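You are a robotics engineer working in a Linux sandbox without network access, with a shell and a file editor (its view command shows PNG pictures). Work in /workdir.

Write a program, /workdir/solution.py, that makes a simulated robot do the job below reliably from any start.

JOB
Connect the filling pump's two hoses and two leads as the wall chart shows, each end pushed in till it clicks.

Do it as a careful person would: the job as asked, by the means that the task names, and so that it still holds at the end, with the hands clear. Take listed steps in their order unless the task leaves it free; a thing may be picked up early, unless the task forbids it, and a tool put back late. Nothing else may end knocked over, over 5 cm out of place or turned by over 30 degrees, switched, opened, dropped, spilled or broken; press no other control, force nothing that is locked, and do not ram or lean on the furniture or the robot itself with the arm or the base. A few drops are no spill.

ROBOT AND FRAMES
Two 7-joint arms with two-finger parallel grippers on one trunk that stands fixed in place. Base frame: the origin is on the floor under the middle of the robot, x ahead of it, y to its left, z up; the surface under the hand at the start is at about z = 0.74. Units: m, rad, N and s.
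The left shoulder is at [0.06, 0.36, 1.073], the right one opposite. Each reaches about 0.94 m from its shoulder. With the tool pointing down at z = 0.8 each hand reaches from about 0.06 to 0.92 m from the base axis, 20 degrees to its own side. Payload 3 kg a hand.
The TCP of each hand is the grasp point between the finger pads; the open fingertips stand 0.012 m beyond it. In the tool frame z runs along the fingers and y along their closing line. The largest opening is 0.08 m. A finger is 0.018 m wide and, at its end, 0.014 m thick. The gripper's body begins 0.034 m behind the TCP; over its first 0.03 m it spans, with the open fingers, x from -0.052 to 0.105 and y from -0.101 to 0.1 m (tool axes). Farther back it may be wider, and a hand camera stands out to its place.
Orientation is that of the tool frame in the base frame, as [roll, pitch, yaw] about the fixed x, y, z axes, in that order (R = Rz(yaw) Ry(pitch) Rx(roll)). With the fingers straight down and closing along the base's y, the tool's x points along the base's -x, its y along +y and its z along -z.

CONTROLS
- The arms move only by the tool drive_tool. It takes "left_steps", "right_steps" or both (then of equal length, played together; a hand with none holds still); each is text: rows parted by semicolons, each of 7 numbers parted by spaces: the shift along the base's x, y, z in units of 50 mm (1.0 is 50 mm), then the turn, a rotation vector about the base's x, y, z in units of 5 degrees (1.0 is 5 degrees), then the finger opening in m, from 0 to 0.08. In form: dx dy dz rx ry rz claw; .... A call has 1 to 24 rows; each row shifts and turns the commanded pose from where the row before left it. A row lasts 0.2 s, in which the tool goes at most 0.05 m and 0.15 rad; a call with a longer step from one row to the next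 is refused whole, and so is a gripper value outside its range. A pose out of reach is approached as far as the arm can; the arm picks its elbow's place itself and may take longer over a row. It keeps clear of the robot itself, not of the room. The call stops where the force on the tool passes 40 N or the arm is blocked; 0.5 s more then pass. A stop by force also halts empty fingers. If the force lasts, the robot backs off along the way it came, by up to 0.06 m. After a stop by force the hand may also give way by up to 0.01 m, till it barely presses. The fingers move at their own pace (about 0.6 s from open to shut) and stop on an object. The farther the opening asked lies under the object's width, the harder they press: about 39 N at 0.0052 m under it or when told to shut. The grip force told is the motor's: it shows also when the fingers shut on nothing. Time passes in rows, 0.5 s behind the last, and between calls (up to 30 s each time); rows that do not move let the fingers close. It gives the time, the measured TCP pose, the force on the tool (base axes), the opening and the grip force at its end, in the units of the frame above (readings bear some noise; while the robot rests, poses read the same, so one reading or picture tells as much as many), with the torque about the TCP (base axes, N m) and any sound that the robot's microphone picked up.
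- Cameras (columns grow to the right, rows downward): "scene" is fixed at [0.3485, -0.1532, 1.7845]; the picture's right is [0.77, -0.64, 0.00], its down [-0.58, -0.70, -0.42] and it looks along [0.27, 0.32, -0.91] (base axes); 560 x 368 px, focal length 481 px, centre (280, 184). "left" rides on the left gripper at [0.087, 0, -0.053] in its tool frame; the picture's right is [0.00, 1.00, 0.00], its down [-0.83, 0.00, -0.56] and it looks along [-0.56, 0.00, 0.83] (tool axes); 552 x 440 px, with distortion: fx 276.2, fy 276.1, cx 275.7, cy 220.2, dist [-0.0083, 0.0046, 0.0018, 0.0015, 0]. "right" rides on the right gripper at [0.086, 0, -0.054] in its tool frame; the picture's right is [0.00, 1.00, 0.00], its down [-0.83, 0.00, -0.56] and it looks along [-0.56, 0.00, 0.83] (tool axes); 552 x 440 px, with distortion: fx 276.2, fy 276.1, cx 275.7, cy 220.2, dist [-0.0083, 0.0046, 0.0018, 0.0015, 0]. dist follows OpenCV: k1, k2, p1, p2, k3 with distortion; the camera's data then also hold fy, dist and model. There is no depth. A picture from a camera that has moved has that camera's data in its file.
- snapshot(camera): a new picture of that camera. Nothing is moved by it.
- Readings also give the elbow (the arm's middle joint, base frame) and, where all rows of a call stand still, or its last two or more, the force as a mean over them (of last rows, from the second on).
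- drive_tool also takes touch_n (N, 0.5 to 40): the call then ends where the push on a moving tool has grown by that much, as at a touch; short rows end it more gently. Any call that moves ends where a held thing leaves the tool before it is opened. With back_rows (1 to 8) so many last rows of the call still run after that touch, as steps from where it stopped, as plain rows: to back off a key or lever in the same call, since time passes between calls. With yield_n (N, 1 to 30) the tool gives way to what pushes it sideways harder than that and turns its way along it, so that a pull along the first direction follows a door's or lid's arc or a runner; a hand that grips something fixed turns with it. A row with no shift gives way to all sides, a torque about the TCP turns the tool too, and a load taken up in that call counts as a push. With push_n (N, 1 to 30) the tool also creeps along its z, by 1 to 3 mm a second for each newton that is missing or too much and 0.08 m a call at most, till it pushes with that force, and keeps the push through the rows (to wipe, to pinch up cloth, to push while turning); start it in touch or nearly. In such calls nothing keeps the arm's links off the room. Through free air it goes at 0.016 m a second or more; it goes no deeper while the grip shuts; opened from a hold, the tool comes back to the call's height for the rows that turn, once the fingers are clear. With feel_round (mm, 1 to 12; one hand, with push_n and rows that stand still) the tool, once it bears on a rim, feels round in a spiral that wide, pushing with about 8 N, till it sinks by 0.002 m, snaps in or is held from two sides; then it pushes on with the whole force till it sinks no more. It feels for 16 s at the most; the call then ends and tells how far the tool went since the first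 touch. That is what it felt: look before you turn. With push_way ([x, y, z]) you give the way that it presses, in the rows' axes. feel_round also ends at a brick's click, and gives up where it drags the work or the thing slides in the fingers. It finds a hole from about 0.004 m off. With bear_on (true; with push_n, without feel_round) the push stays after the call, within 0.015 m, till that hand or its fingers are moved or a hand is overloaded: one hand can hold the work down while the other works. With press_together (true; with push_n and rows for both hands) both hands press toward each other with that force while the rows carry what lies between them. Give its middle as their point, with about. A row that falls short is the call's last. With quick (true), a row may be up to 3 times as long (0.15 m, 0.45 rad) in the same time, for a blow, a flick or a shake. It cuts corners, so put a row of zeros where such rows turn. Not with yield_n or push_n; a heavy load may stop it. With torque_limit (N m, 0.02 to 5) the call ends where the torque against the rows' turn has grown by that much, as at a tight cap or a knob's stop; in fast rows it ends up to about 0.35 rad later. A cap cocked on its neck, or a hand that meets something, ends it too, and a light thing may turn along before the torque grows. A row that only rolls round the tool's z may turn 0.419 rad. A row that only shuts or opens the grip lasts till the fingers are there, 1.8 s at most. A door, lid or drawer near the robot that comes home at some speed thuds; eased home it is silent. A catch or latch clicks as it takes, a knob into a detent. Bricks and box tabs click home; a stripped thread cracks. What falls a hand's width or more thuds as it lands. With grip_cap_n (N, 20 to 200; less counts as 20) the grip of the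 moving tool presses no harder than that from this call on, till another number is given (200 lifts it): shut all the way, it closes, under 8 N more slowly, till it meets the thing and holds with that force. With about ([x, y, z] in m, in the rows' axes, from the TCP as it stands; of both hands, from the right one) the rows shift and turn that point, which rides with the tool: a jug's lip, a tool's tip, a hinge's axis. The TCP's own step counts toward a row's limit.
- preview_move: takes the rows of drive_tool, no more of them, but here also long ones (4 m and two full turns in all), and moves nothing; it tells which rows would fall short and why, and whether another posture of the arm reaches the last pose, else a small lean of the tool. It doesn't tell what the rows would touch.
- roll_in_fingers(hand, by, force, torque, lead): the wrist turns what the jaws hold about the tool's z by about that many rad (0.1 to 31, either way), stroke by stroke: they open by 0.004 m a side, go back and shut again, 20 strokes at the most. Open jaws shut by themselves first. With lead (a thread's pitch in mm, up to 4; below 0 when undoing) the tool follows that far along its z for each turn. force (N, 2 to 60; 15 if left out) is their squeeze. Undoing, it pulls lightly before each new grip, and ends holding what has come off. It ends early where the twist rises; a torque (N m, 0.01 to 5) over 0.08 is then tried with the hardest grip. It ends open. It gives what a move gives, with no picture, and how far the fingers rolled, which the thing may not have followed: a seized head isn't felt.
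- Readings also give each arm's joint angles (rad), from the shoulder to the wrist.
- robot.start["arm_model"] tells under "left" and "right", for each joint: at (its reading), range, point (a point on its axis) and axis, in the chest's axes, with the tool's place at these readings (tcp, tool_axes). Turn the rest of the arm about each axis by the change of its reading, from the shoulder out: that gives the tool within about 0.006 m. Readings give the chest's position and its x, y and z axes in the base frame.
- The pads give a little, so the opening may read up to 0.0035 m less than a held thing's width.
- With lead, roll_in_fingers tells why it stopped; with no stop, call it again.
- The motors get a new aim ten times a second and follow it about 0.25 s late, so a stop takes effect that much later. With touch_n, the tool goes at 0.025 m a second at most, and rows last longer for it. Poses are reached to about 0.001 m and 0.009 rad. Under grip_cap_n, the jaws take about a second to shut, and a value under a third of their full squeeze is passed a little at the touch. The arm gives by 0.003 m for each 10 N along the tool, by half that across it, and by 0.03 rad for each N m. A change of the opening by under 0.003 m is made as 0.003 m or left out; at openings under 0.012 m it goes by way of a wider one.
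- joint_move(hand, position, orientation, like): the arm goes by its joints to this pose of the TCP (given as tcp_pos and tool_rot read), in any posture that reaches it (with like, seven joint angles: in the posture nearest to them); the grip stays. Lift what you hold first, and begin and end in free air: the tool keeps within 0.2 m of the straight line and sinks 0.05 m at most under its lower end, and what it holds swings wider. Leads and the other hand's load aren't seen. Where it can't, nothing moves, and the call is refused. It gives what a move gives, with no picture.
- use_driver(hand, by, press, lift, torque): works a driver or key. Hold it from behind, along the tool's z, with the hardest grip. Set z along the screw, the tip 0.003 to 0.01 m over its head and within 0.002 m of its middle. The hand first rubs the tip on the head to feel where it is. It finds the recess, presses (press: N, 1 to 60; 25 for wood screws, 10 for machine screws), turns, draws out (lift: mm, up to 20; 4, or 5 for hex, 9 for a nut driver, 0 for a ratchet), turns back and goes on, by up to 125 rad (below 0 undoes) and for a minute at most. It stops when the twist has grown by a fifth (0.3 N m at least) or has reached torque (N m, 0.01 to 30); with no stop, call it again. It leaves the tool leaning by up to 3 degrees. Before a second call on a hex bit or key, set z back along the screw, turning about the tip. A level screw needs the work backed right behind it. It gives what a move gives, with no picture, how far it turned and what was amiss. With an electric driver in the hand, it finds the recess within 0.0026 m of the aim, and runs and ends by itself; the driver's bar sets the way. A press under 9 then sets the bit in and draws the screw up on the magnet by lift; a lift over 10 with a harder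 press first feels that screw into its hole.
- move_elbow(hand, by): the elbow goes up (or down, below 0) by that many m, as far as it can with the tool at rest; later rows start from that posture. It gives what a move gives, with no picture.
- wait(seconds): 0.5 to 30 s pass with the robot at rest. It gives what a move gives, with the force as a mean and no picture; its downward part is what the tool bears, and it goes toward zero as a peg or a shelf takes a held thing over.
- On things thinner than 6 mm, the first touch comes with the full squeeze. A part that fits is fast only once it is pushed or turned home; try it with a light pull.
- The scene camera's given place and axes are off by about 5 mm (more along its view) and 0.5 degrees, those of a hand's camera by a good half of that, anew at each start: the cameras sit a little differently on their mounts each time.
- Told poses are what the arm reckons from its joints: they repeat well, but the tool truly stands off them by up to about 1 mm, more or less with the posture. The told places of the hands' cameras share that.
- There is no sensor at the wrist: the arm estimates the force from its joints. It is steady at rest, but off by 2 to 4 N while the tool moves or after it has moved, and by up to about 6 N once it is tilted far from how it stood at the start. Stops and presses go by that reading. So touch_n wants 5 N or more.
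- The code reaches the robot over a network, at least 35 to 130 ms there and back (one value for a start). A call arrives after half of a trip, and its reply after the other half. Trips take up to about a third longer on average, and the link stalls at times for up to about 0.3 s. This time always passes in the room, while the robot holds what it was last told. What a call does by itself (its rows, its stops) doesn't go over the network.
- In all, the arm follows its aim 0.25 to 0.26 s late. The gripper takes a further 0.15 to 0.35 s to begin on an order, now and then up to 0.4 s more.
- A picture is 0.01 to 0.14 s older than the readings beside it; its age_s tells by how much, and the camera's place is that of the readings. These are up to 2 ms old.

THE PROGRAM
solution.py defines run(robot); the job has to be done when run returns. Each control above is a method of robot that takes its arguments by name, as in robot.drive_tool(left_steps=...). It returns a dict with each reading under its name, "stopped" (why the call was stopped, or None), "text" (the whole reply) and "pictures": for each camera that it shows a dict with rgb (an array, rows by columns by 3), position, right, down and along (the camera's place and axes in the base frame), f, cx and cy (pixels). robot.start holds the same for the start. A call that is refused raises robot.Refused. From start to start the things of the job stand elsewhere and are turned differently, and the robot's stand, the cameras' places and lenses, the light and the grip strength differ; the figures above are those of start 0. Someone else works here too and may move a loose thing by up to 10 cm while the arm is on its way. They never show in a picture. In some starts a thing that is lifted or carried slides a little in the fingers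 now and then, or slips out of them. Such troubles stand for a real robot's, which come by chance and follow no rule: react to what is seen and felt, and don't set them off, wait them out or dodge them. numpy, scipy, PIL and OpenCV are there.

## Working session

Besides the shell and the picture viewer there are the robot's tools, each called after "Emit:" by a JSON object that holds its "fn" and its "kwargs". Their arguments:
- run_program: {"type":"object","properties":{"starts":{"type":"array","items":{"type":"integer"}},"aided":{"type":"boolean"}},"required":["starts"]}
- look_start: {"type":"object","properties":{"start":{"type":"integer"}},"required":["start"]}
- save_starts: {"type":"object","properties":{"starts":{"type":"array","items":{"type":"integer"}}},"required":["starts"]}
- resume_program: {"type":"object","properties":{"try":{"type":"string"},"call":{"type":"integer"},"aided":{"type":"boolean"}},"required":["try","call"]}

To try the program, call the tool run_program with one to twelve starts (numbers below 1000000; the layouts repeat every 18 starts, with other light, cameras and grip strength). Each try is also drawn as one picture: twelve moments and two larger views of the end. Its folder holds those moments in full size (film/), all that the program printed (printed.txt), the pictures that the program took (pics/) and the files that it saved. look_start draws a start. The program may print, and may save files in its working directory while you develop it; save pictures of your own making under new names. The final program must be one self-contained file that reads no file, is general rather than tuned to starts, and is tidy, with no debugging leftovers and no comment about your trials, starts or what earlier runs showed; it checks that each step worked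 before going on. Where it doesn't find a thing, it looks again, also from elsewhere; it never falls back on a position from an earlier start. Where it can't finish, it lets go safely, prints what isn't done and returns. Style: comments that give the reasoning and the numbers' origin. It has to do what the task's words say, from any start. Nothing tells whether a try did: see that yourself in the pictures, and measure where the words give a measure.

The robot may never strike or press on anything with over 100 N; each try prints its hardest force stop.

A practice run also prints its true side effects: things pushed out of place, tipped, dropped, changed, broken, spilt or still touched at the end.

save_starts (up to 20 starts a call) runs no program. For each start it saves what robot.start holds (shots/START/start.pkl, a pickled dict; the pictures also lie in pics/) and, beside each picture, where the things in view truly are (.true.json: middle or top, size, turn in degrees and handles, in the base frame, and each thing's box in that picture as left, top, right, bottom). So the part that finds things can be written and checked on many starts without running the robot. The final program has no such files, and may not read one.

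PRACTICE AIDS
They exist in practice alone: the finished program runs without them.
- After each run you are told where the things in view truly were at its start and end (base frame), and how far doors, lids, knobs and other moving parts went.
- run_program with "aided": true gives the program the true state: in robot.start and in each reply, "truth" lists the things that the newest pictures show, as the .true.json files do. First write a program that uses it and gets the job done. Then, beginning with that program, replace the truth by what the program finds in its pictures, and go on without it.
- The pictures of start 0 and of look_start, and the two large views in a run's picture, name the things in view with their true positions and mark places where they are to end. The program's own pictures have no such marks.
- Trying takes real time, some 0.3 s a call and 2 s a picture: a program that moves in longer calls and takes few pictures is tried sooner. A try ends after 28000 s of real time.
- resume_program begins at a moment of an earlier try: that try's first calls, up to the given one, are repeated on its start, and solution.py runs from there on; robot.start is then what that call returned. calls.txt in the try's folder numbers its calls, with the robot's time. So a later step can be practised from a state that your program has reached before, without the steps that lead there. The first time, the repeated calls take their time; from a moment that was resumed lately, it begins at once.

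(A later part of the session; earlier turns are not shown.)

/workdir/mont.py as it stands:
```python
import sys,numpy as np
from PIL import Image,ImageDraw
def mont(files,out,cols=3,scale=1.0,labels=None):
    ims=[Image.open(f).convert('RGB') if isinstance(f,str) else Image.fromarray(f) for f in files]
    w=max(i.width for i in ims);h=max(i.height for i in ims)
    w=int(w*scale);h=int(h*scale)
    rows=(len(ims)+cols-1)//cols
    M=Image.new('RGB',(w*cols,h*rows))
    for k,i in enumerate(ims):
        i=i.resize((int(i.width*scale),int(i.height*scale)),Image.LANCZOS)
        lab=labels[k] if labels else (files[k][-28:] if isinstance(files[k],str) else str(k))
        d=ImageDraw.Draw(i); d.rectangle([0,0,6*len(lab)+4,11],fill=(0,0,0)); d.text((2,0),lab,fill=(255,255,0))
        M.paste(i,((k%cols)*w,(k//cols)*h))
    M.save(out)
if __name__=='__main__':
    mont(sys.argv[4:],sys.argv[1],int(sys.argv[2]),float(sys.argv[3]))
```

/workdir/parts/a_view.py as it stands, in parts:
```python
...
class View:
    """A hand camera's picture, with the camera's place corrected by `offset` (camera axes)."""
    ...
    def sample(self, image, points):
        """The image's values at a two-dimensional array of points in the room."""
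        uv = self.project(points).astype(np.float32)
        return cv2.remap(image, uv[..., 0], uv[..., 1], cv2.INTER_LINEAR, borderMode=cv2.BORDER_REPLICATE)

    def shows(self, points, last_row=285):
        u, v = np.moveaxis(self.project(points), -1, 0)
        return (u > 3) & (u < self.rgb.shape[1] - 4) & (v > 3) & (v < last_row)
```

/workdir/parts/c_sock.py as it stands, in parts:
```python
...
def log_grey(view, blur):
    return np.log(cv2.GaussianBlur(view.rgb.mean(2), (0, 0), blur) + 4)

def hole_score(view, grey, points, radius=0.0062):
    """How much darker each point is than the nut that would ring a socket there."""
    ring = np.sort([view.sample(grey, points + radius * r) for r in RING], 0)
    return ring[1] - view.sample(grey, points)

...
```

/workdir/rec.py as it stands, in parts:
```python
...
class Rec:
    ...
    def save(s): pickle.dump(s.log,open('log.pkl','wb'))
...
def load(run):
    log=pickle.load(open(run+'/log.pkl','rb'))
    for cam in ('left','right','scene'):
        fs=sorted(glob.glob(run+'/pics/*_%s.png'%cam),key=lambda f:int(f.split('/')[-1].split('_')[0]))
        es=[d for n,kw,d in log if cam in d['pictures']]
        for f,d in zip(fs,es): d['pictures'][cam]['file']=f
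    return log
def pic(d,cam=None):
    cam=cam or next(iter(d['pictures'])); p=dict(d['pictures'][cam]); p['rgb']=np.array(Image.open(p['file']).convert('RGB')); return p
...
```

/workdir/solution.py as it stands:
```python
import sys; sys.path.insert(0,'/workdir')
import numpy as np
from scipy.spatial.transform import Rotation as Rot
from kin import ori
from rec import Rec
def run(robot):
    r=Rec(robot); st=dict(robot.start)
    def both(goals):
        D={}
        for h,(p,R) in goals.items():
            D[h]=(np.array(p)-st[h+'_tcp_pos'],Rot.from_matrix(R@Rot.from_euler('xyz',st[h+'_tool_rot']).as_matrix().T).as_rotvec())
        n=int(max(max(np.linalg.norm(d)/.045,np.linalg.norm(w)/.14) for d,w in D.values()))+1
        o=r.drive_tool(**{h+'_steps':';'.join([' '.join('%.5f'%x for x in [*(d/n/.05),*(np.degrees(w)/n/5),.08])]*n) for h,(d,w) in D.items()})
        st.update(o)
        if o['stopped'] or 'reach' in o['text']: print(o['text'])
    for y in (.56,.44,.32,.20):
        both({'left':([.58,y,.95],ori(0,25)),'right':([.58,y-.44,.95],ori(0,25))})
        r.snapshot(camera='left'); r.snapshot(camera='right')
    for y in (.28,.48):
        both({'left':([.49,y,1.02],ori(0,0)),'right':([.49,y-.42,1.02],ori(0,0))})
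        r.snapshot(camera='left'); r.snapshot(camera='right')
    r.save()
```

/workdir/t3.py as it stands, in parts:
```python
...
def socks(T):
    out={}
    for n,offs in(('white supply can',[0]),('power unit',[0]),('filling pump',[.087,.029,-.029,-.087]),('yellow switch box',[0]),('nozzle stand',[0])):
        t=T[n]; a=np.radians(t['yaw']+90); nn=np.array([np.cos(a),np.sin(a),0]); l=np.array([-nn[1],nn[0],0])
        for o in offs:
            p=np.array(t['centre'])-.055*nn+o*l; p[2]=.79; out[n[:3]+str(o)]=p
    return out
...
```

View /workdir/v/a.png

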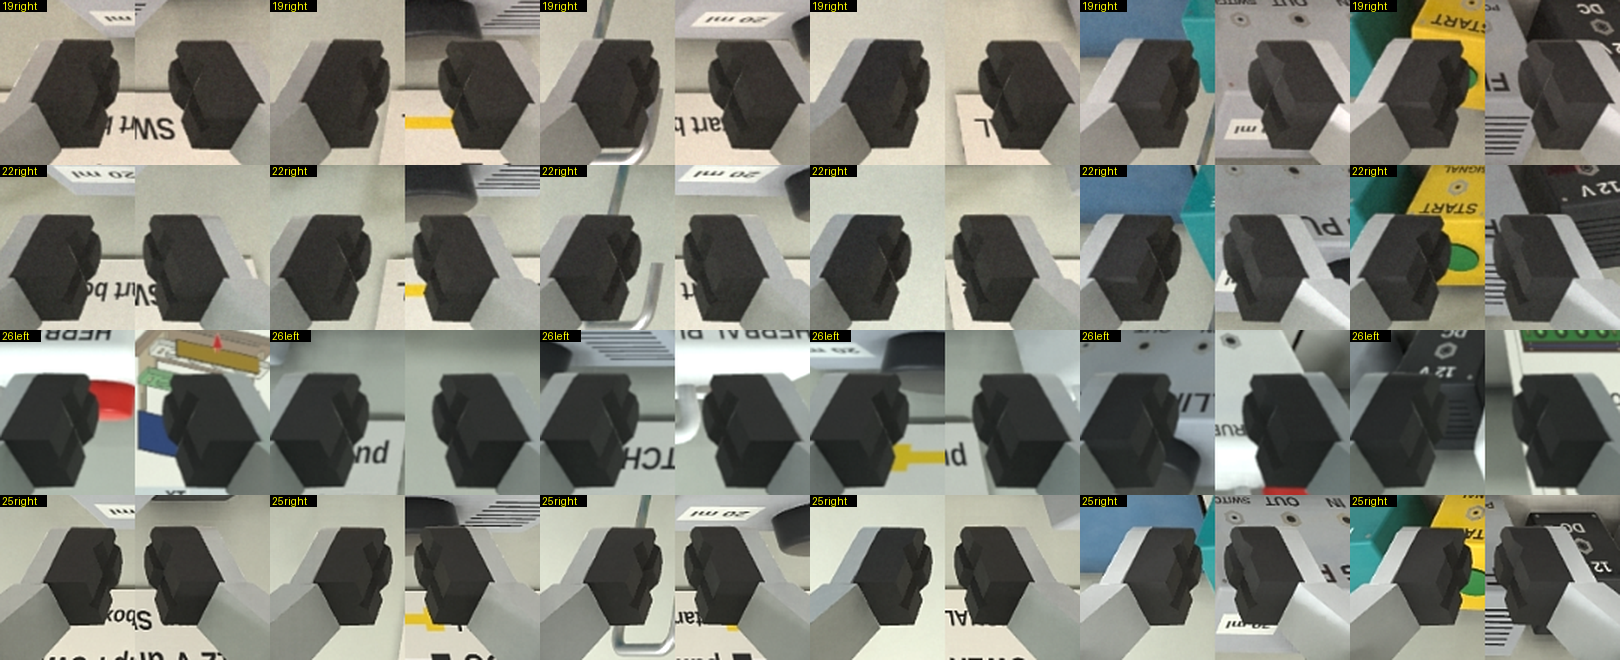

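```bash
cd /workdir; cat > parts/b_calib.py <<'E'

PAD_ROW, PAD_SPAN, PAD_DEPTH = 301.5, 281.0, 0.098

def pad_corner(grey, outward):
    """Pixel of the outer corner at the tip of one open finger's black pad."""
    steps = np.arange(5.0, 23.0)
    # Points along the tip edge and the slanting outer edge, and the way out of the pad across each.
    edges = [(np.outer(steps, [-outward, 0]), np.array([0, -1.0])),
             (np.outer(steps + 5, [0.53 * outward, 1]), np.array([outward, 0.0]))]

    def brightness(corner, edge, out):
        uv = corner[..., None, :] + edge[0] + np.asarray(out)[..., None, None] * edge[1]
        return ndimage.map_coordinates(grey, [uv[..., 1], uv[..., 0]], order=1).mean(-1)

    span = np.arange(-22.0, 23.0)
    corners = np.stack(np.meshgrid(grey.shape[1] / 2 + outward * PAD_SPAN / 2 + span, PAD_ROW + span), -1)
    rise = np.prod([np.log(brightness(corners, e, 2) / brightness(corners, e, -2)).clip(0) for e in edges], 0)
    corner = corners[np.unravel_index(rise.argmax(), rise.shape)]
    for edge in edges * 2:
        profile = brightness(corner, edge, np.arange(-4, 4.1, 0.25))
        half = (profile[:4].mean() + profile[-4:].mean()) / 2
        corner = corner + edge[1] * (np.interp(half, np.maximum.accumulate(profile), np.arange(-4, 4.1, 0.25)))
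    return corner


def camera_offset(views):
    # Taking the lightest of several pictures leaves only the pads dark, whatever lay behind them.
    grey = np.max([cv2.GaussianBlur(v.rgb.mean(2), (0, 0), 0.6) / np.median(v.rgb) for v in views], 0) + 0.02
    one, other = pad_corner(grey, -1), pad_corner(grey, 1)
    view = views[0]
    seen = np.append(((one + other) / 2 - view.centre) / view.focal, 1) * PAD_SPAN / (other[0] - one[0])
    ideal = np.array([0, (PAD_ROW - view.centre[1]) / view.focal[1], 1])
    return PAD_DEPTH * (ideal - seen), (one, other)
E
python3 t3.py
```

```text
18 l [0.19 3.57 1.  ] [133.2  291.25 417.09 293.08] 18 r [-1.42 -1.71 -1.64] [141.43 304.5  417.81 305.3 ] 1.0s
  (-0 2) 0.59  (0 2) 0.56  (-1 2) 0.59  (-1 1) 0.59  (-2 1) 0.60  (-2 0) 0.49  (-1 1) 0.57  (-1 0) 0.60  false [('0.39', '0.71 -0.21'), ('0.29', '0.66 -0.27'), ('0.29', '0.56 -0.27'), ('0.28', '0.62 -0.30')]
19 l [ 0.11 -0.34 -0.82] [136.05 301.49 414.72 302.07] 19 r [-2.48  1.27  4.07] [136.4  300.98 429.58 301.59] 1.0s
  (2 -1) 0.60  (2 -1) 0.58  (1 -1) 0.60  (2 -2) 0.60  (1 -2) 0.60  (1 -1) 0.58  (2 -1) 0.57  (-1 -1) 0.60  false [('0.36', '0.71 -0.23'), ('0.32', '0.88 0.09'), ('0.29', '0.66 -0.28'), ('0.29', '0.84 0.15')]
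20 l [-0.36  0.6  -1.38] [138.16 298.79 415.26 298.6 ] 20 r [ 0.62 -0.82 -0.09] [133.6  303.78 414.33 303.66] 1.0s
  (0 -1) 0.59  (-2 -2) 0.56  (-2 0) 0.57  (-2 -0) 0.59  (-2 -1) 0.58  (-2 0) 0.41  (-1 1) 0.49  (-0 0) 0.60  false [('0.39', '0.74 -0.21'), ('0.27', '0.56 -0.27'), ('0.27', '0.60 0.53'), ('0.27', '0.63 0.53')]
21 l [ 0.33  4.16 -0.05] [134.35 289.78 415.21 289.7 ] 21 r [0.86 0.56 0.58] [131.93 300.92 414.6  299.86] 0.9s
  (-1 -0) 0.60  (0 -2) 0.57  (-0 -1) 0.59  (-0 -1) 0.59  (-1 -0) 0.59  (-1 -1) 0.44  (-1 -1) 0.43  (-1 -2) 0.60  false [('0.29', '0.73 0.55'), ('0.28', '0.88 0.20'), ('0.28', '0.75 -0.24'), ('0.26', '0.79 0.57')]
22 l [0.3  0.43 2.48] [130.68 302.28 418.98 302.43] 22 r [ 3.55 -1.71  1.55] [122.78 307.72 408.3  307.67] 1.1s
  (0 -2) 0.60  (-1 -1) 0.56  (1 -0) 0.60  (-0 -1) 0.59  (0 -1) 0.59  (1 -0) 0.57  (1 -2) 0.59  (-0 -1) 0.60  false [('0.37', '0.80 0.11'), ('0.29', '0.68 -0.27'), ('0.29', '0.75 -0.24'), ('0.29', '0.80 0.14')]
23 l [ 2.35 -3.25 -2.02] [131.54 309.25 406.86 308.41] 23 r [ 0.41 -0.66  1.84] [131.33 304.97 417.72 304.92] 1.1s
  (1 -3) 0.60  (-0 -2) 0.55  (-1 -1) 0.59  (-1 -2) 0.59  (-1 -1) 0.59  (1 -1) 0.55  (0 -1) 0.59  (1 -1) 0.60  false [('0.31', '0.65 -0.27'), ('0.30', '0.89 0.09'), ('0.29', '0.67 -0.27'), ('0.29', '0.72 -0.30')]
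24 l [ 0.53  1.67 -1.96] [136.48 294.75 411.97 295.83] 24 r [0.71 3.07 0.15] [132.97 292.59 414.4  293.3 ] 1.2s
  (-0 -0) 0.60  (0 -1) 0.58  (1 -0) 0.59  (2 1) 0.59  (0 0) 0.59  (0 -0) 0.54  (1 -2) 0.58  (1 -3) 0.60  false [('0.32', '0.79 -0.01'), ('0.29', '0.69 0.59'), ('0.29', '0.87 0.29'), ('0.28', '0.66 0.59')]
25 l [-0.74  1.46  2.46] [133.72 298.69 421.96 300.03] 25 r [ 0.5   0.44 -5.61] [141.47 296.3  407.26 295.53] 0.7s
  (-1 0) 0.60  (-1 1) 0.59  (-1 1) 0.60  (-0 0) 0.60  (-1 -0) 0.60  (-0 1) 0.59  (-1 -1) 0.59  (0 -0) 0.60  false [('0.47', '0.89 0.09'), ('0.34', '0.76 -0.24'), ('0.32', '0.69 -0.09'), ('0.32', '0.68 -0.27')]
26 l [1.17 1.9  8.77] [117.77 303.46 426.37 303.78] 26 r [ 0.19 -0.62  5.09] [126.95 307.34 423.33 308.23] 0.8s
  (-1 1) 0.60  (-1 1) 0.58  (-1 0) 0.60  (-2 1) 0.59  (-2 1) 0.60  (-2 0) 0.56  (-2 1) 0.59  (-3 1) 0.60  false [('0.42', '0.76 -0.22'), ('0.31', '0.88 0.09'), ('0.29', '0.75 -0.30'), ('0.29', '0.72 -0.10')]
```

```bash
cd /workdir; cat > parts/d_cord.py <<'E'

from dataclasses import dataclass, field

@dataclass(frozen=True)
class Kind:
    name: str
    radius: float
    pin: float
    cord_radius: float
    length: float

BODY = 0.030
KINDS = {
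    "blue": Kind("blue hose", 0.0079, 0.016, 0.004, 0.52),
    "red": Kind("red hose", 0.0079, 0.016, 0.004, 0.52),
    "black": Kind("black lead", 0.0060, 0.010, 0.002, 0.34),
    "yellow": Kind("yellow lead", 0.0060, 0.014, 0.002, 0.34),
}

def heading(yaw):
    return np.stack([np.cos(yaw), np.sin(yaw), np.zeros_like(yaw)], -1)


def likeness(rgb, colour, light):
    """0 to 1: how much white-balanced pixels look like a cord's colour; `light` is the bench's brightness there."""
    r, g, b = np.moveaxis(rgb, -1, 0)
    excess = {"red": r - np.maximum(g, b), "blue": b - r, "yellow": np.minimum(r, g) - b,
              "black": light - rgb.max(-1)}[colour]
    low, high = (0.3, 0.55) if colour == "black" else (0.15, 0.42)
    return np.clip((excess / light - low) / (high - low), 0, 1).astype(np.float32)


class Bench:
    """The cords as seen from above, on a grid over the bench."""
    CELL = 0.001

    def __init__(self, views, x_range, y_range):
        self.corner = np.array([x_range[0], y_range[0]])
        xs, ys = np.arange(*x_range, self.CELL), np.arange(*y_range, self.CELL)
        grid = np.stack(np.meshgrid(xs, ys, BENCH_Z + 0.005, indexing="ij"), -1)[:, :, 0]
        nearest = np.full(grid.shape[:2], np.inf)
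        rgb = np.ones(grid.shape, np.float32)
        for view in views:
            seen = view.shows(grid)
            flat = view.sample(cv2.GaussianBlur(view.rgb, (0, 0), 0.6), grid)
            distance = np.where(seen, np.linalg.norm(grid - view.origin, axis=-1), np.inf)
            better = distance < nearest
            rgb[better] = flat[better] / np.median(flat[seen][::7], 0)
            nearest = np.minimum(nearest, distance)
        self.rgb = rgb
        light = cv2.morphologyEx(cv2.blur(rgb.min(2), (3, 3)), cv2.MORPH_CLOSE, np.ones((31, 31), np.uint8))
        light = np.maximum(cv2.blur(light, (7, 7)), 0.4)
        self.maps = {colour: likeness(rgb, colour, light) for colour in KINDS}

    def read(self, image, points):
        index = (np.asarray(points)[..., :2] - self.corner) / self.CELL
        return ndimage.map_coordinates(image, np.moveaxis(index, -1, 0), order=1)

    def find_plugs(self, colour, count):
        radius = KINDS[colour].radius
        image = cv2.resize(self.maps[colour], None, fx=0.5, fy=0.5, interpolation=cv2.INTER_AREA)
        i, j = np.mgrid[-17:18, -17:18] * 2 * self.CELL
        yaws = np.radians(np.arange(0, 360, 10))
        scores = []
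        for yaw in yaws:
            along, aside = i * np.cos(yaw) + j * np.sin(yaw), np.abs(j * np.cos(yaw) - i * np.sin(yaw))
            beside = np.abs(along) < BODY / 2
            zones = ((1.0, beside & (aside < radius) & (aside > radius - 0.0035)),
                     (-0.8, beside & (aside > radius + 0.003) & (aside < radius + 0.008)),
                     (-0.6, (np.abs(along - BODY / 2 - 0.009) < 0.006) & (aside < 0.005)),
                     (0.3, (np.abs(along + BODY / 2 + 0.009) < 0.006) & (aside < 0.0025)))
            kernel = sum(weight * zone / zone.sum() for weight, zone in zones).astype(np.float32)
            scores.append(cv2.filter2D(image, -1, kernel, borderType=cv2.BORDER_CONSTANT))
        best, which = np.max(scores, 0), np.argmax(scores, 0)
        plugs = []
        for _ in range(count):
            row, column = np.unravel_index(best.argmax(), best.shape)
            xy = self.corner + (np.array([row, column]) * 2 + 0.5) * self.CELL
            plugs.append((np.append(xy, BENCH_Z + radius), yaws[which[row, column]], best[row, column]))
            cv2.circle(best, (int(column), int(row)), 8, -1, -1)
        return plugs
E
cat > t5.py <<'E'
for f in('a_view','b_calib','c_sock','d_cord'): exec(open(f'parts/{f}.py').read())
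import rec,sys,time
from mont import mont
np.set_printoptions(precision=2,suppress=True,linewidth=170)
ims=[]
for s in range(18,27):
    log=rec.load(f'runs/009_start{s}'); V=[]
    TT={(t['name'],tuple(t['centre'])):t for n,k,d in log for t in d.get('truth',[])}.values(); T={t['name']:t for t in TT}
    for h in('left','right'):
        ps=[rec.pic(d,h) for n,k,d in log[1:] if h in d['pictures']]
        off,m=camera_offset([View(p) for p in ps[:4]]); V+=[View(p,off) for p in ps[4:]]
    face=.771 if s in(21,24,25) else .721; py=T['filling pump']['centre'][1]
    face=min(T[n]['centre'][0]-.06 for n in ('white supply can','power unit','nozzle stand','yellow switch box'))+.02
    t0=time.time(); B=Bench(V,(.39+(.05 if s in(21,24,25) else 0),face),(py-.42,py+.42)); t1=time.time()
    print(s,end=' ')
    for c in KINDS:
        P=B.find_plugs(c,3); L=KINDS[c].pin
        tt=[t for t in TT if t['name'] in(c+' plug',c+' coupling')]
        for p,yaw,sc in P:
            e=min((np.array(t['centre'])-(p+heading(yaw)*L/2) for t in tt),key=np.linalg.norm)
            print('%s %.2f(%.0f)'%(c[:3],sc,np.linalg.norm(e[:2])*1e3),end=' ')
        print('|',end=' ')
    print('%.1f %.1f'%(t1-t0,time.time()-t1))
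    o=np.zeros_like(B.rgb)+1
    for c,col in(('red',(1,0,0)),('blue',(0,0,1)),('yellow',(.8,.7,0)),('black',(0,0,0))): o=o+(np.array(col)-o)*B.maps[c][...,None]
    if s in(19,22,25,26): ims+=[(np.clip(B.rgb*.8,0,1)*255).astype(np.uint8),(o*255).astype(np.uint8)]
mont(ims,'v/a.png',2,1)
E
python3 t5.py
```

```text
18 blu 1.29(4) blu 1.25(209) blu 1.17(1) | red 1.25(4) red 1.25(4) red 1.03(29) | bla 1.21(2) bla 1.15(4) bla 1.08(22) | yel 1.27(0) yel 1.22(2) yel 0.98(29) | 0.5 0.5
19 blu 1.30(3) blu 1.28(4) blu 1.26(220) | red 1.30(3) red 1.21(5) red 1.05(32) | bla 1.28(1) bla 1.24(4) bla 1.04(28) | yel 1.25(3) yel 1.19(1) yel 1.03(31) | 0.5 0.5
20 blu 1.28(1) blu 1.23(2) blu 1.03(33) | red 1.28(0) red 1.20(3) red 1.01(32) | bla 1.22(3) bla 1.17(0) bla 1.03(29) | yel 1.28(2) yel 1.21(2) yel 1.15(160) | 0.4 0.5
21 blu 1.28(2) blu 1.23(3) blu 1.00(32) | red 1.28(3) red 1.24(5) red 1.02(28) | bla 1.24(2) bla 1.18(2) bla 1.06(195) | yel 1.18(3) yel 1.12(1) yel 0.99(30) | 0.4 0.5
22 blu 1.28(4) blu 1.26(3) blu 1.04(30) | red 1.27(5) red 1.18(4) red 1.02(29) | bla 1.23(3) bla 1.23(0) bla 1.21(238) | yel 1.23(3) yel 1.20(2) yel 1.02(30) | 0.5 0.6
23 blu 1.29(3) blu 1.28(4) blu 1.27(238) | red 1.27(5) red 1.27(3) red 1.01(31) | bla 1.25(1) bla 1.19(3) bla 1.04(170) | yel 1.27(4) yel 1.27(3) yel 0.98(30) | 0.4 0.6
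24 blu 1.29(3) blu 1.15(4) blu 1.02(35) | red 1.26(2) red 1.13(8) red 1.02(32) | bla 1.23(1) bla 1.21(4) bla 1.10(23) | yel 1.19(4) yel 1.16(2) yel 0.99(32) | 0.4 0.6
25 blu 1.29(90) blu 1.26(2) blu 1.01(33) | red 1.28(1) red 1.24(7) red 1.03(27) | bla 1.24(2) bla 1.19(4) bla 1.04(27) | yel 1.27(121) yel 1.22(4) yel 1.15(84) | 0.4 0.7
26 blu 1.28(2) blu 1.27(2) blu 1.04(34) | red 1.23(2) red 1.22(1) red 1.00(33) | bla 1.29(2) bla 1.18(3) bla 0.99(29) | yel 1.24(111) yel 1.23(1) yel 1.22(2) | 0.5 0.6
```

View /workdir/v/a.png

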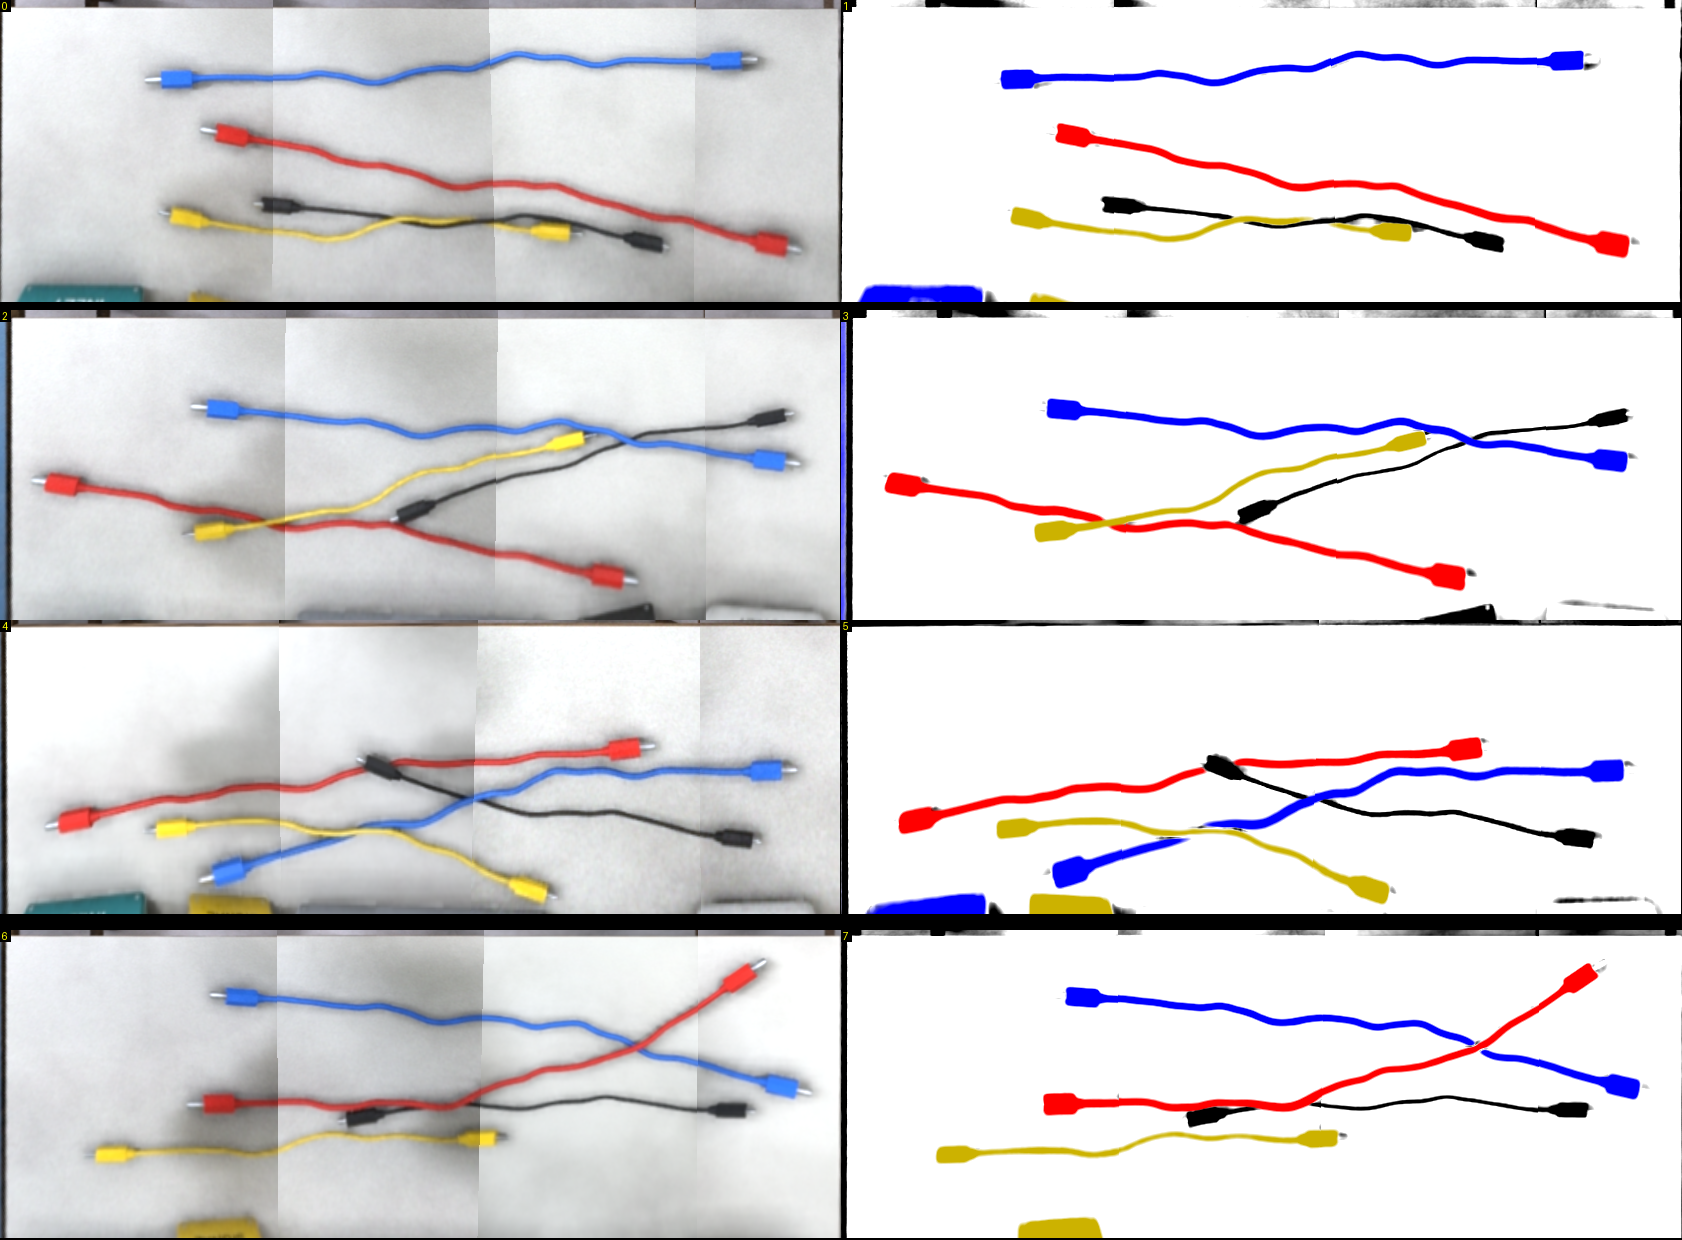

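```bash
cd /workdir; grep -h -i "snap\|stop" runs/007_start16/printed.txt runs/006_start16/printed.txt | cut -c1-420 | head -8; cat > t6.py <<'E'
for f in('a_view','b_calib','c_sock','d_cord'): exec(open(f'parts/{f}.py').read())
import rec,sys,time
np.set_printoptions(precision=2,suppress=True,linewidth=190)
exec('def socks'+open('t3.py').read().split('def socks')[1].split('ims=')[0])
for s in range(18,27):
    log=rec.load(f'runs/009_start{s}'); V=[];S=[]
    TT={(t['name'],tuple(t['centre'])):t for n,k,d in log for t in d.get('truth',[])}.values(); T={t['name']:t for t in TT}
    for h in('left','right'):
        ps=[rec.pic(d,h) for n,k,d in log[1:] if h in d['pictures']]
        off,m=camera_offset([View(p) for p in ps[:4]]); V+=[View(p,off) for p in ps[4:]]; S+=[View(p,off) for p in ps[:4]]
    B=Bench(V,(.41,.70),(-.3,.6)); out=[]
    for c in KINDS:
        for t in TT:
            if t['name'] in(c+' plug',c+' coupling'):
                i,j=((np.array(t['centre'][:2])-B.corner)*1000).astype(int); w=B.rgb[max(i-22,0):i+22,j-22:j+22]; r,g,b=np.moveaxis(w,-1,0); l=np.median(w)
                if w.size: out.append(np.percentile({"red": r - np.maximum(g, b), "blue": b - r, "yellow": np.minimum(r, g) - b,"black": l - w.max(-1)}[c]/l,92))
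    print(s,np.array(out),end=' faces ')
    for n,p in socks(T).items():
        if n in('fil0.029','fil-0.029','fil0.087'): continue
        v=min(S,key=lambda v:abs(v.origin[1]-p[1])); white=np.median(v.rgb[:100].reshape(-1,3),0)
        pts=p+np.array([[[0,a*b,z] for a in(-1,1) for b in(.015,.019,.023) for z in(-.004,0,.004)]])
        print(np.median(v.sample(v.rgb,pts)[0],0)/white,end='')
    print()
    print('     overhead hole',np.array([max(hole_score(v,log_grey(v,.6),p+np.stack(np.meshgrid(np.arange(-5,6)*.001,np.arange(-3,4)*.001,0),-1)[:,:,0]).max() for v in V if v.shows(p,320)) for n,p in socks(T).items()]))
print(log[1][2].keys()); print(log[1][2]['text'][-300:])
E
python3 t6.py
```

```text
go r 96.0 [ 0.5564 -0.2409  0.755 ] e [-0.3  0.5  4.5] [0. 0. 0.] F [-1.9, 0.6, 2.7] gap 0.0296 ["stopped in row 9 (right hand): the force on the tool changed by as much as was asked; the commanded pose now lies on the row's line, as far along as the tool got"]
(0, 0) pre [-18.5  -0.9   0.1] [-26.  -1.   0.] 90 post [ 1.9 -0.9 -0. ] [-2.1, -0.4, 0.6] STOP
(1, 0) pre [-19.9   1.    0.8] [-27.   1.   1.] 90 post [2.2 0.2 0.1] [-3.0, 0.2, 1.5] STOP
(-1, 0) pre [-20.1   0.1   0.4] [-27.   0.   0.] 90 post [ 2.3  0.4 -0. ] [-3.9, 0.6, 2.1] STOP
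(0, -1) pre [-20.4  -1.1  -0.8] [-28.  -1.  -1.] 90 post [ 1.6 -0.8 -0.6] [-3.9, -0.1, 2.1] STOP
(2, 0) pre [-20.4   1.7   0.2] [-28.   2.   0.] 90 post [0.4 2.2 0.3] [-2.6, -0.4, 1.0] STOP
(-2, 0) pre [-20.   -2.5   0.1] [-27.  -2.   0.] 90 post [ 1.8 -1.5 -0.4] [-3.7, -1.0, 2.2] STOP
(0, 2) pre [-19.6  -0.6   2. ] [-27.  -1.   2.] 90 post [ 1.4 -0.6  1.2] [-2.5, -0.8, 0.5] STOP
18 [1.03 1.22 0.93 0.88 0.61 0.66 0.97 0.87] faces [1.09 1.15 1.17][0.24 0.25 0.26][0.78 0.83 0.89][1.12 0.97 0.17][0.25 0.68 0.69]
     overhead hole [0.74 0.54 0.76 0.94 0.92 0.49 0.49 0.89]
19 [1.04 1.04 0.92 0.91 0.63 0.65 0.84 0.82] faces [1.13 1.16 1.2 ][0.25 0.26 0.27][0.76 0.8  0.87][0.94 0.8  0.23][0.25 0.68 0.72]
     overhead hole [1.07 0.77 0.9  1.03 1.03 0.57 0.74 0.92]
20 [0.99 1.06 0.89 0.83 0.7  0.62 0.85 0.74] faces [1.13 1.16 1.17][0.27 0.26 0.26][0.77 0.8  0.84][1.01 0.86 0.24][0.27 0.71 0.75]
     overhead hole [0.93 0.63 0.68 0.95 0.83 0.35 0.41 0.83]
21 [1.01 1.06 0.93 0.85 0.69 0.7  0.83 0.74] faces [1.13 1.15 1.18][0.28 0.3  0.3 ][0.84 0.88 0.9 ][1.12 0.98 0.28][0.34 0.73 0.69]
     overhead hole [1.06 0.74 0.83 0.99 0.99 0.41 0.49 0.74]
22 [0.99 1.05 1.   0.89 0.69 0.63 0.97 0.87] faces [1.07 1.08 1.09][0.27 0.25 0.25][0.8  0.88 0.96][1.09 0.96 0.25][0.26 0.82 0.78]
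     overhead hole [1.04 0.77 0.97 1.   1.04 0.63 0.66 0.98]
23 [1.04 1.03 0.94 0.9  0.67 0.66 0.92 0.84] faces [1.11 1.13 1.15][0.26 0.27 0.28][0.73 0.77 0.84][1.01 0.87 0.25][0.26 0.74 0.76]
     overhead hole [1.09 0.75 0.99 1.04 1.01 0.65 0.7  0.89]
24 [1.   1.04 0.88 0.99 0.68 0.7  0.82 0.83] faces [1.1  1.12 1.14][0.29 0.29 0.31][0.88 0.91 0.93][1.2  1.01 0.17][0.31 0.77 0.83]
     overhead hole [1.05 0.66 0.86 0.96 0.96 0.55 0.56 0.94]
25 [0.99 1.13 0.95 0.92 0.7  0.66 0.32 0.85] faces [1.27 1.31 1.3 ][0.28 0.27 0.28][0.75 0.83 0.89][1.05 0.92 0.24][0.27 0.73 0.78]
     overhead hole [1.18 0.86 1.14 1.06 1.14 0.86 0.71 0.97]
26 [0.97 0.97 0.92 0.96 0.73 0.67 0.72 0.81] faces [1.11 1.12 1.14][0.27 0.28 0.28][0.78 0.86 0.96][1.19 1.05 0.25][0.28 0.86 0.82]
     overhead hole [1.01 0.76 0.82 0.97 1.04 0.46 0.47 0.89]
dict_keys(['stopped', 'text', 'time', 'left_tcp_pos', 'left_tool_rot', 'left_ft_force', 'left_wrist_torque', 'left_finger_gap', 'left_gripper_force', 'left_joint angles', 'left_elbow', 'right_tcp_pos', 'right_tool_rot', 'right_ft_force', 'right_wrist_torque', 'right_finger_gap', 'right_gripper_force', 'right_joint angles', 'right_elbow', "left joints allow a turn about the tool's z of", "right joints allow a turn about the tool's z of", 'chest position', 'chest axes', 'truth', 'pictures'])
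 1.791, -0.593, 0.618, 1.222]
right_elbow: [0.224, -0.2102, 1.3128]
left joints allow a turn about the tool's z of: [2.793, -2.967]
right joints allow a turn about the tool's z of: [1.745, -5.061]
chest position: [-0.0001, -0.0, 1.0731]
chest axes: [[1.0, 0.0, 0.0], [0.0, 1.0, 0.0], [0.0, 0.0, 1.0]]
```

```bash
cd /workdir; grep -rh "heard" runs/*/printed.txt | cut -c1-520 | head -4; grep -rh "reach" runs/*/printed.txt | cut -c100-520 | head -3; python3 -c "
import pickle;d=pickle.load(open('shots/3/start.pkl','rb'));print(d['arm_model']['left']);print(d['chest axes'],d['chest position'])"
```

```text
step left t 35.1 p [0.6923 0.2927 0.7994]  F [-10.4, 2.3, 0.3] gap 0.0122 28.1 q [ 0.34  0.67 -0.31  2.12 -0.58 -0.14  0.83]  ['heard: snap']
step left t 241.8 p [0.6967 0.0746 0.7985]  F [-15.2, 2.5, 1.5] gap 0.0158 28.3 q [ 1.03  0.9  -0.56  1.84  0.72  0.12  0.06]  ['heard: snap', 'stops so far: 6, the hardest at 56 N']
go r 160.9 [ 0.6961 -0.0776  0.7994] e [-4.9 -0.6 -0. ] [ 0.  -0.   0.2] F [-15.8, -3.0, 1.7] gap 0.012 ['heard: snap']
go r 247.2 [ 0.697  -0.2197  0.7973] e [-4.  -0.7 -0.2] [-0.   0.5 -0.2] F [-13.6, -4.0, 2.3] gap 0.0156 ['heard: snap']
 0.03 ['left hand out of reach, approached as far as the arm can: row 11 (row 11: the arm is stretched; short by 0.046 m and 0.0 rad)']
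{'at': [0.01937, -0.39514, 0.00942, 2.30122, 0.00401, 1.23534, 0.0267], 'range': [[-2.86234, 2.86234], [-1.72788, 1.72788], [-2.86234, 2.86234], [0.10472, 3.03687], [-2.86234, 2.86234], [-0.57596, 3.12414], [-3.64774, 2.07694]], 'point': [[0.06, 0.36, 0.0], [0.06, 0.36, 0.0], [-0.0616, 0.3624, 0.2916], [0.0145, 0.3601, 0.3234], [0.4041, 0.3493, 0.275], [0.4041, 0.3493, 0.275], [0.4921, 0.3469, 0.168]], 'axis': [[0.0, 0.0, -1.0], [0.0194, 0.9998, 0.0], [0.3849, -0.0075, -0.9229], [0.0281, 0.9996, 0.0037], [-0.944, 0.0254, 0.329], [0.0268, 0.9996, -0.0002], [-0.0002, 0.0002, 1.0]], 'slides': [False, False, False, False, False, False, False], 'tcp': [0.4921, 0.3469, 0.068], 'tool_axes': [[-1.0, 0.0, -0.0002], [0.0, 1.0, -0.0002], [0.0002, -0.0002, -1.0]]}
[[1.0, 0.0, 0.0], [0.0, 1.0, 0.0], [0.0, 0.0, 1.0]] [0.0, 0.0, 1.0729]
```

```bash
cd /workdir; cat > sol.py <<'E'
"""Connect the filling pump's two hoses and two leads as the wall chart shows.

The devices slide at 4 to 7 N while a plug needs 15 to 20 N, so each device is first slid square
against the rail behind it. Then, end by end, the bench is surveyed with the hand cameras, a plug
is taken from behind, sighted on its socket and pushed in till it clicks. A plug that lies too near
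the devices, or on another cord, is first moved to a free spot. Last, devices that stood far from
the rail are drawn forward again by their plugs, which also proves those plugs fast.

Units: m, rad, N; all places are in the base frame, with the devices' faces looking along -x.
"""
from dataclasses import dataclass, field
from itertools import product

import cv2
import numpy as np
from scipy import ndimage
from scipy.optimize import minimize
from scipy.spatial.transform import Rotation

X, Y, Z = np.eye(3)

# ---------------------------------------------------------------- the things of the job

BENCH_Z = 0.740
BENCH_DEPTH = 0.32              # from its front edge to the faces of devices that stand at the rail
BENCH_HALF_WIDTH = 0.41
SOCKET_Z = BENCH_Z + 0.050      # all eight sockets are at this height
PORT_PITCH = 0.058              # between the pump's sockets
BODY = 0.030                    # length of every plug's eight-sided body


@dataclass(eq=False)
class Device:
    name: str
    face_colour: str
    tall: bool                  # the pump and the can reach above the palm's edge, the others don't
    ports: tuple                # from the robot's left to its right
    sockets: list = field(default_factory=list)
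    stood_at: float = None      # x of its face before the robot slid it

    @property
    def middle(self):
        return np.mean([socket.place for socket in self.sockets], 0)


@dataclass(eq=False)
class Socket:
    name: str
    device: Device
    place: np.ndarray = None
    cord: "Cord" = None
    taken: bool = False
    misses: int = 0


@dataclass(eq=False)
class Cord:
    name: str
    colour: str
    ends: tuple                 # the sockets that it joins, the left one first
    radius: float               # of the plug's body, across its flats
    pin: float
    length: float               # between the two bodies
    level: float                # its colour's strength in `likeness`, as measured on a plug
    sockets: list = field(default_factory=list)

    @property
    def open_sockets(self):
        return [socket for socket in self.sockets if not socket.taken]


def wall_chart():
    """The devices from left to right, and the cords with the sockets that the chart gives them."""
    devices = [Device("can", "grey", True, ("OUTLET",)),
               Device("12 V unit", "black", False, ("DC",)),
               Device("pump", "grey", True, ("POWER", "IN", "OUT", "SWITCH")),
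               Device("start box", "yellow", False, ("SIGNAL",)),
               Device("nozzle", "teal", False, ("INLET",))]
    cords = [Cord("blue hose", "blue", ("can OUTLET", "pump IN"), 0.0079, 0.016, 0.52, 1.0),
             Cord("red hose", "red", ("pump OUT", "nozzle INLET"), 0.0079, 0.016, 0.52, 0.9),
             Cord("black lead", "black", ("12 V unit DC", "pump POWER"), 0.0060, 0.010, 0.34, 0.85),
             Cord("yellow lead", "yellow", ("pump SWITCH", "start box SIGNAL"), 0.0060, 0.014, 0.34, 0.8)]
    for device in devices:
        device.sockets = [Socket(f"{device.name} {port}", device) for port in device.ports]
    by_name = {socket.name: socket for device in devices for socket in device.sockets}
    for cord in cords:
        cord.sockets = [by_name[name] for name in cord.ends]
        for socket in cord.sockets:
            socket.cord = cord
    return devices, cords


class GiveUp(Exception):
    """The job can't be taken further."""


# ---------------------------------------------------------------- geometry of the hand

# A plug is held with the fingers leaning 30 degrees toward its pin. Leaning less, the box on the
# gripper's front would meet the device before the plug is home; leaning more, the camera, which
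# trails over the cord, would meet the bench before the fingertips do.
TILT = np.radians(30)
GRIP_BACK = 0.027               # of the TCP behind the body's front; that box reaches 0.0225 ahead

# The parts of a hand as boxes (lowest corner, highest corner) in the tool frame.
HAND_PARTS = np.array([[[-0.009, -0.050, -0.034], [0.009, 0.050, 0.000]],      # fingers
                       [[-0.018, -0.101, -0.105], [0.018, 0.101, -0.034]],     # palm
                       [[-0.052, -0.017, -0.078], [-0.018, 0.017, -0.045]],    # box on its front
                       [[0.018, -0.013, -0.080], [0.106, 0.013, -0.049]],      # camera
                       [[-0.050, -0.050, -0.210], [0.050, 0.050, -0.105]]])    # wrist
HAND_CORNERS = np.array([corner for part in HAND_PARTS for corner in product(*part.T)])


def heading(yaw):
    return np.stack([np.cos(yaw), np.sin(yaw), np.zeros_like(yaw)], -1)


def wrap(angle):
    return (angle + np.pi) % (2 * np.pi) - np.pi


def attitude(yaw, tilt):
    """The tool's axes with the fingers leaning by `tilt` toward `yaw` and the camera behind them."""
    return Rotation.from_euler("ZY", [yaw, -tilt]).as_matrix() @ np.diag([-1.0, 1.0, -1.0])


def turn_between(first, second):
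    return Rotation.from_matrix(second @ first.T).as_rotvec()


def tip_depth(tilt):
    """How far the lowest edge of a fingertip (0.012 beyond the TCP, 0.018 wide) is below the TCP."""
    return 0.012 * np.cos(tilt) + 0.009 * np.sin(tilt)


def distance_to_hand(points, position, rotation):
    local = ((points - position) @ rotation)[:, None]
    outside = np.maximum(np.maximum(HAND_PARTS[:, 0] - local, local - HAND_PARTS[:, 1]), 0)
    return np.linalg.norm(outside, axis=-1).min(initial=np.inf)


class Arm:
    """One arm's joint model. It foretells whether a run of poses keeps clear of the joints' ends."""

    def __init__(self, start, name):
        model = start["arm_model"][name]
        chest, axes = np.array(start["chest position"]), np.array(start["chest axes"])
        self.rest = np.array(model["at"])
        self.low, self.high = np.array(model["range"]).T
        self.points = chest + np.array(model["point"]) @ axes
        self.axes = np.array(model["axis"]) @ axes
        self.axes /= np.linalg.norm(self.axes, axis=1, keepdims=True)
        self.tcp = chest + np.array(model["tcp"]) @ axes
        self.tool = (np.array(model["tool_axes"]) @ axes).T

    def forward(self, joints):
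        """The TCP's position and rotation, and the Jacobian."""
        turns = Rotation.from_rotvec(self.axes * (joints - self.rest)[:, None]).as_matrix()
        rotation, shift, points, axes = np.eye(3), np.zeros(3), [], []
        for point, axis, turn in zip(self.points, self.axes, turns):
            points.append(rotation @ point + shift)
            axes.append(rotation @ axis)
            rotation = rotation @ turn
            shift = points[-1] - rotation @ point
        position = rotation @ self.tcp + shift
        jacobian = np.hstack([np.cross(axes, position - np.array(points)), axes]).T
        return position, rotation @ self.tool, jacobian

    def solve(self, pose, joints, keep_elbow=False, rounds=15):
        """Joints for the pose by least joint motion, which is how the arm itself follows rows."""
        for _ in range(rounds):
            position, rotation, jacobian = self.forward(joints)
            error = np.append(pose[0] - position, turn_between(rotation, pose[1]))
            if np.linalg.norm(error) < 5e-4:
                return joints
            if keep_elbow:
                jacobian[:, 2] = 0
            step = jacobian.T @ np.linalg.solve(jacobian @ jacobian.T + 1e-4 * np.eye(6), error)
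            joints = np.clip(joints + step * min(1, 0.3 / np.abs(step).max()), self.low, self.high)
        return None

    def room(self, joints, poses):
        """The least angle left to any joint's end on straight ways through the poses; -1 if out of reach."""
        least = np.minimum(joints - self.low, self.high - joints).min()
        here = self.forward(joints)[:2]
        for there in poses:
            shift, turn = there[0] - here[0], turn_between(here[1], there[1])
            count = int(max(np.linalg.norm(shift) / 0.04, np.linalg.norm(turn) / 0.12)) + 1
            for part in np.arange(1, count + 1) / count:
                pose = here[0] + part * shift, Rotation.from_rotvec(part * turn).as_matrix() @ here[1]
                moved = self.solve(pose, joints)
                if moved is None or np.abs(moved - joints).max() > 0.6:
                    return -1
                joints = moved
                least = min(least, (joints - self.low).min(), (self.high - joints).min())
            here = there
        return least

    def posture(self, poses):
        """(room, joints) of the posture at the first pose from which the others are best reached."""
        best = -1, None
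        for elbow in (0, -0.3, 0.3, -0.6, 0.6, -0.9, 0.9, -1.1, 1.1, -1.3):
            joints = self.solve(poses[0], np.array([0.3 - 0.7 * elbow, 0.3, elbow, 2.1, 0, 0.9, 0]), True, 40)
            if joints is not None:
                best = max(best, (self.room(joints, poses[1:]), joints), key=lambda choice: choice[0])
            if best[0] > 0.25:
                break
        return best


# ---------------------------------------------------------------- moving

class Hand:
    """One hand: its latest readings, its moves and its camera."""

    def __init__(self, robot, name):
        self.robot, self.name = robot, name
        self.side = 1 if name == "left" else -1
        self.arm = Arm(robot.start, name)
        self.opening = 0.08
        self.lens_offset = np.zeros(3)
        self.read(robot.start)

    def read(self, reply):
        self.position = np.array(reply[self.name + "_tcp_pos"])
        self.rotation = Rotation.from_euler("xyz", reply[self.name + "_tool_rot"]).as_matrix()
        self.joints = np.array(reply[self.name + "_joint angles"])
        self.gap = reply[self.name + "_finger_gap"]
        self.stopped = bool(reply.get("stopped"))

    def shift(self, shift, turn=np.zeros(3), step=0.045, **options):
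        """Go straight by `shift`, `step` a row. Returns whether a click was heard."""
        return drive({self: (shift, turn)}, step, **options)

    def move(self, position, rotation=None, **options):
        turn = np.zeros(3) if rotation is None else turn_between(self.rotation, rotation)
        return self.shift(position - self.position, turn, **options)

    def is_at(self, position, tolerance=0.005):
        return np.linalg.norm(self.position - position) < tolerance

    def settle(self, position, rotation):
        """Poses are reached to about 1 mm; a second and third go takes most of that away."""
        for _ in range(3):
            self.move(position, rotation, step=0.01)
            if np.abs(self.position - position)[1:].max() < 0.0004:
                break

    def jump(self, pose, joints):
        """Go by the joints to a pose in free air, to arrive in the given posture."""
        self.read(self.robot.joint_move(hand=self.name, position=pose[0].tolist(), like=joints.tolist(),
                                        orientation=Rotation.from_matrix(pose[1]).as_euler("xyz").tolist()))

    def enter(self, poses):
        """Go to the first pose, high over the bench, in a posture that suits the others."""
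        room = self.arm.room(self.joints, poses)
        if room < 0.2:
            better, joints = self.arm.posture(poses)
            if better > room:
                return self.jump(poses[0], joints)
        self.move(*poses[0])

    def set_fingers(self, opening):
        self.opening = opening
        self.shift(np.zeros(3), rest=3)

    def look(self):
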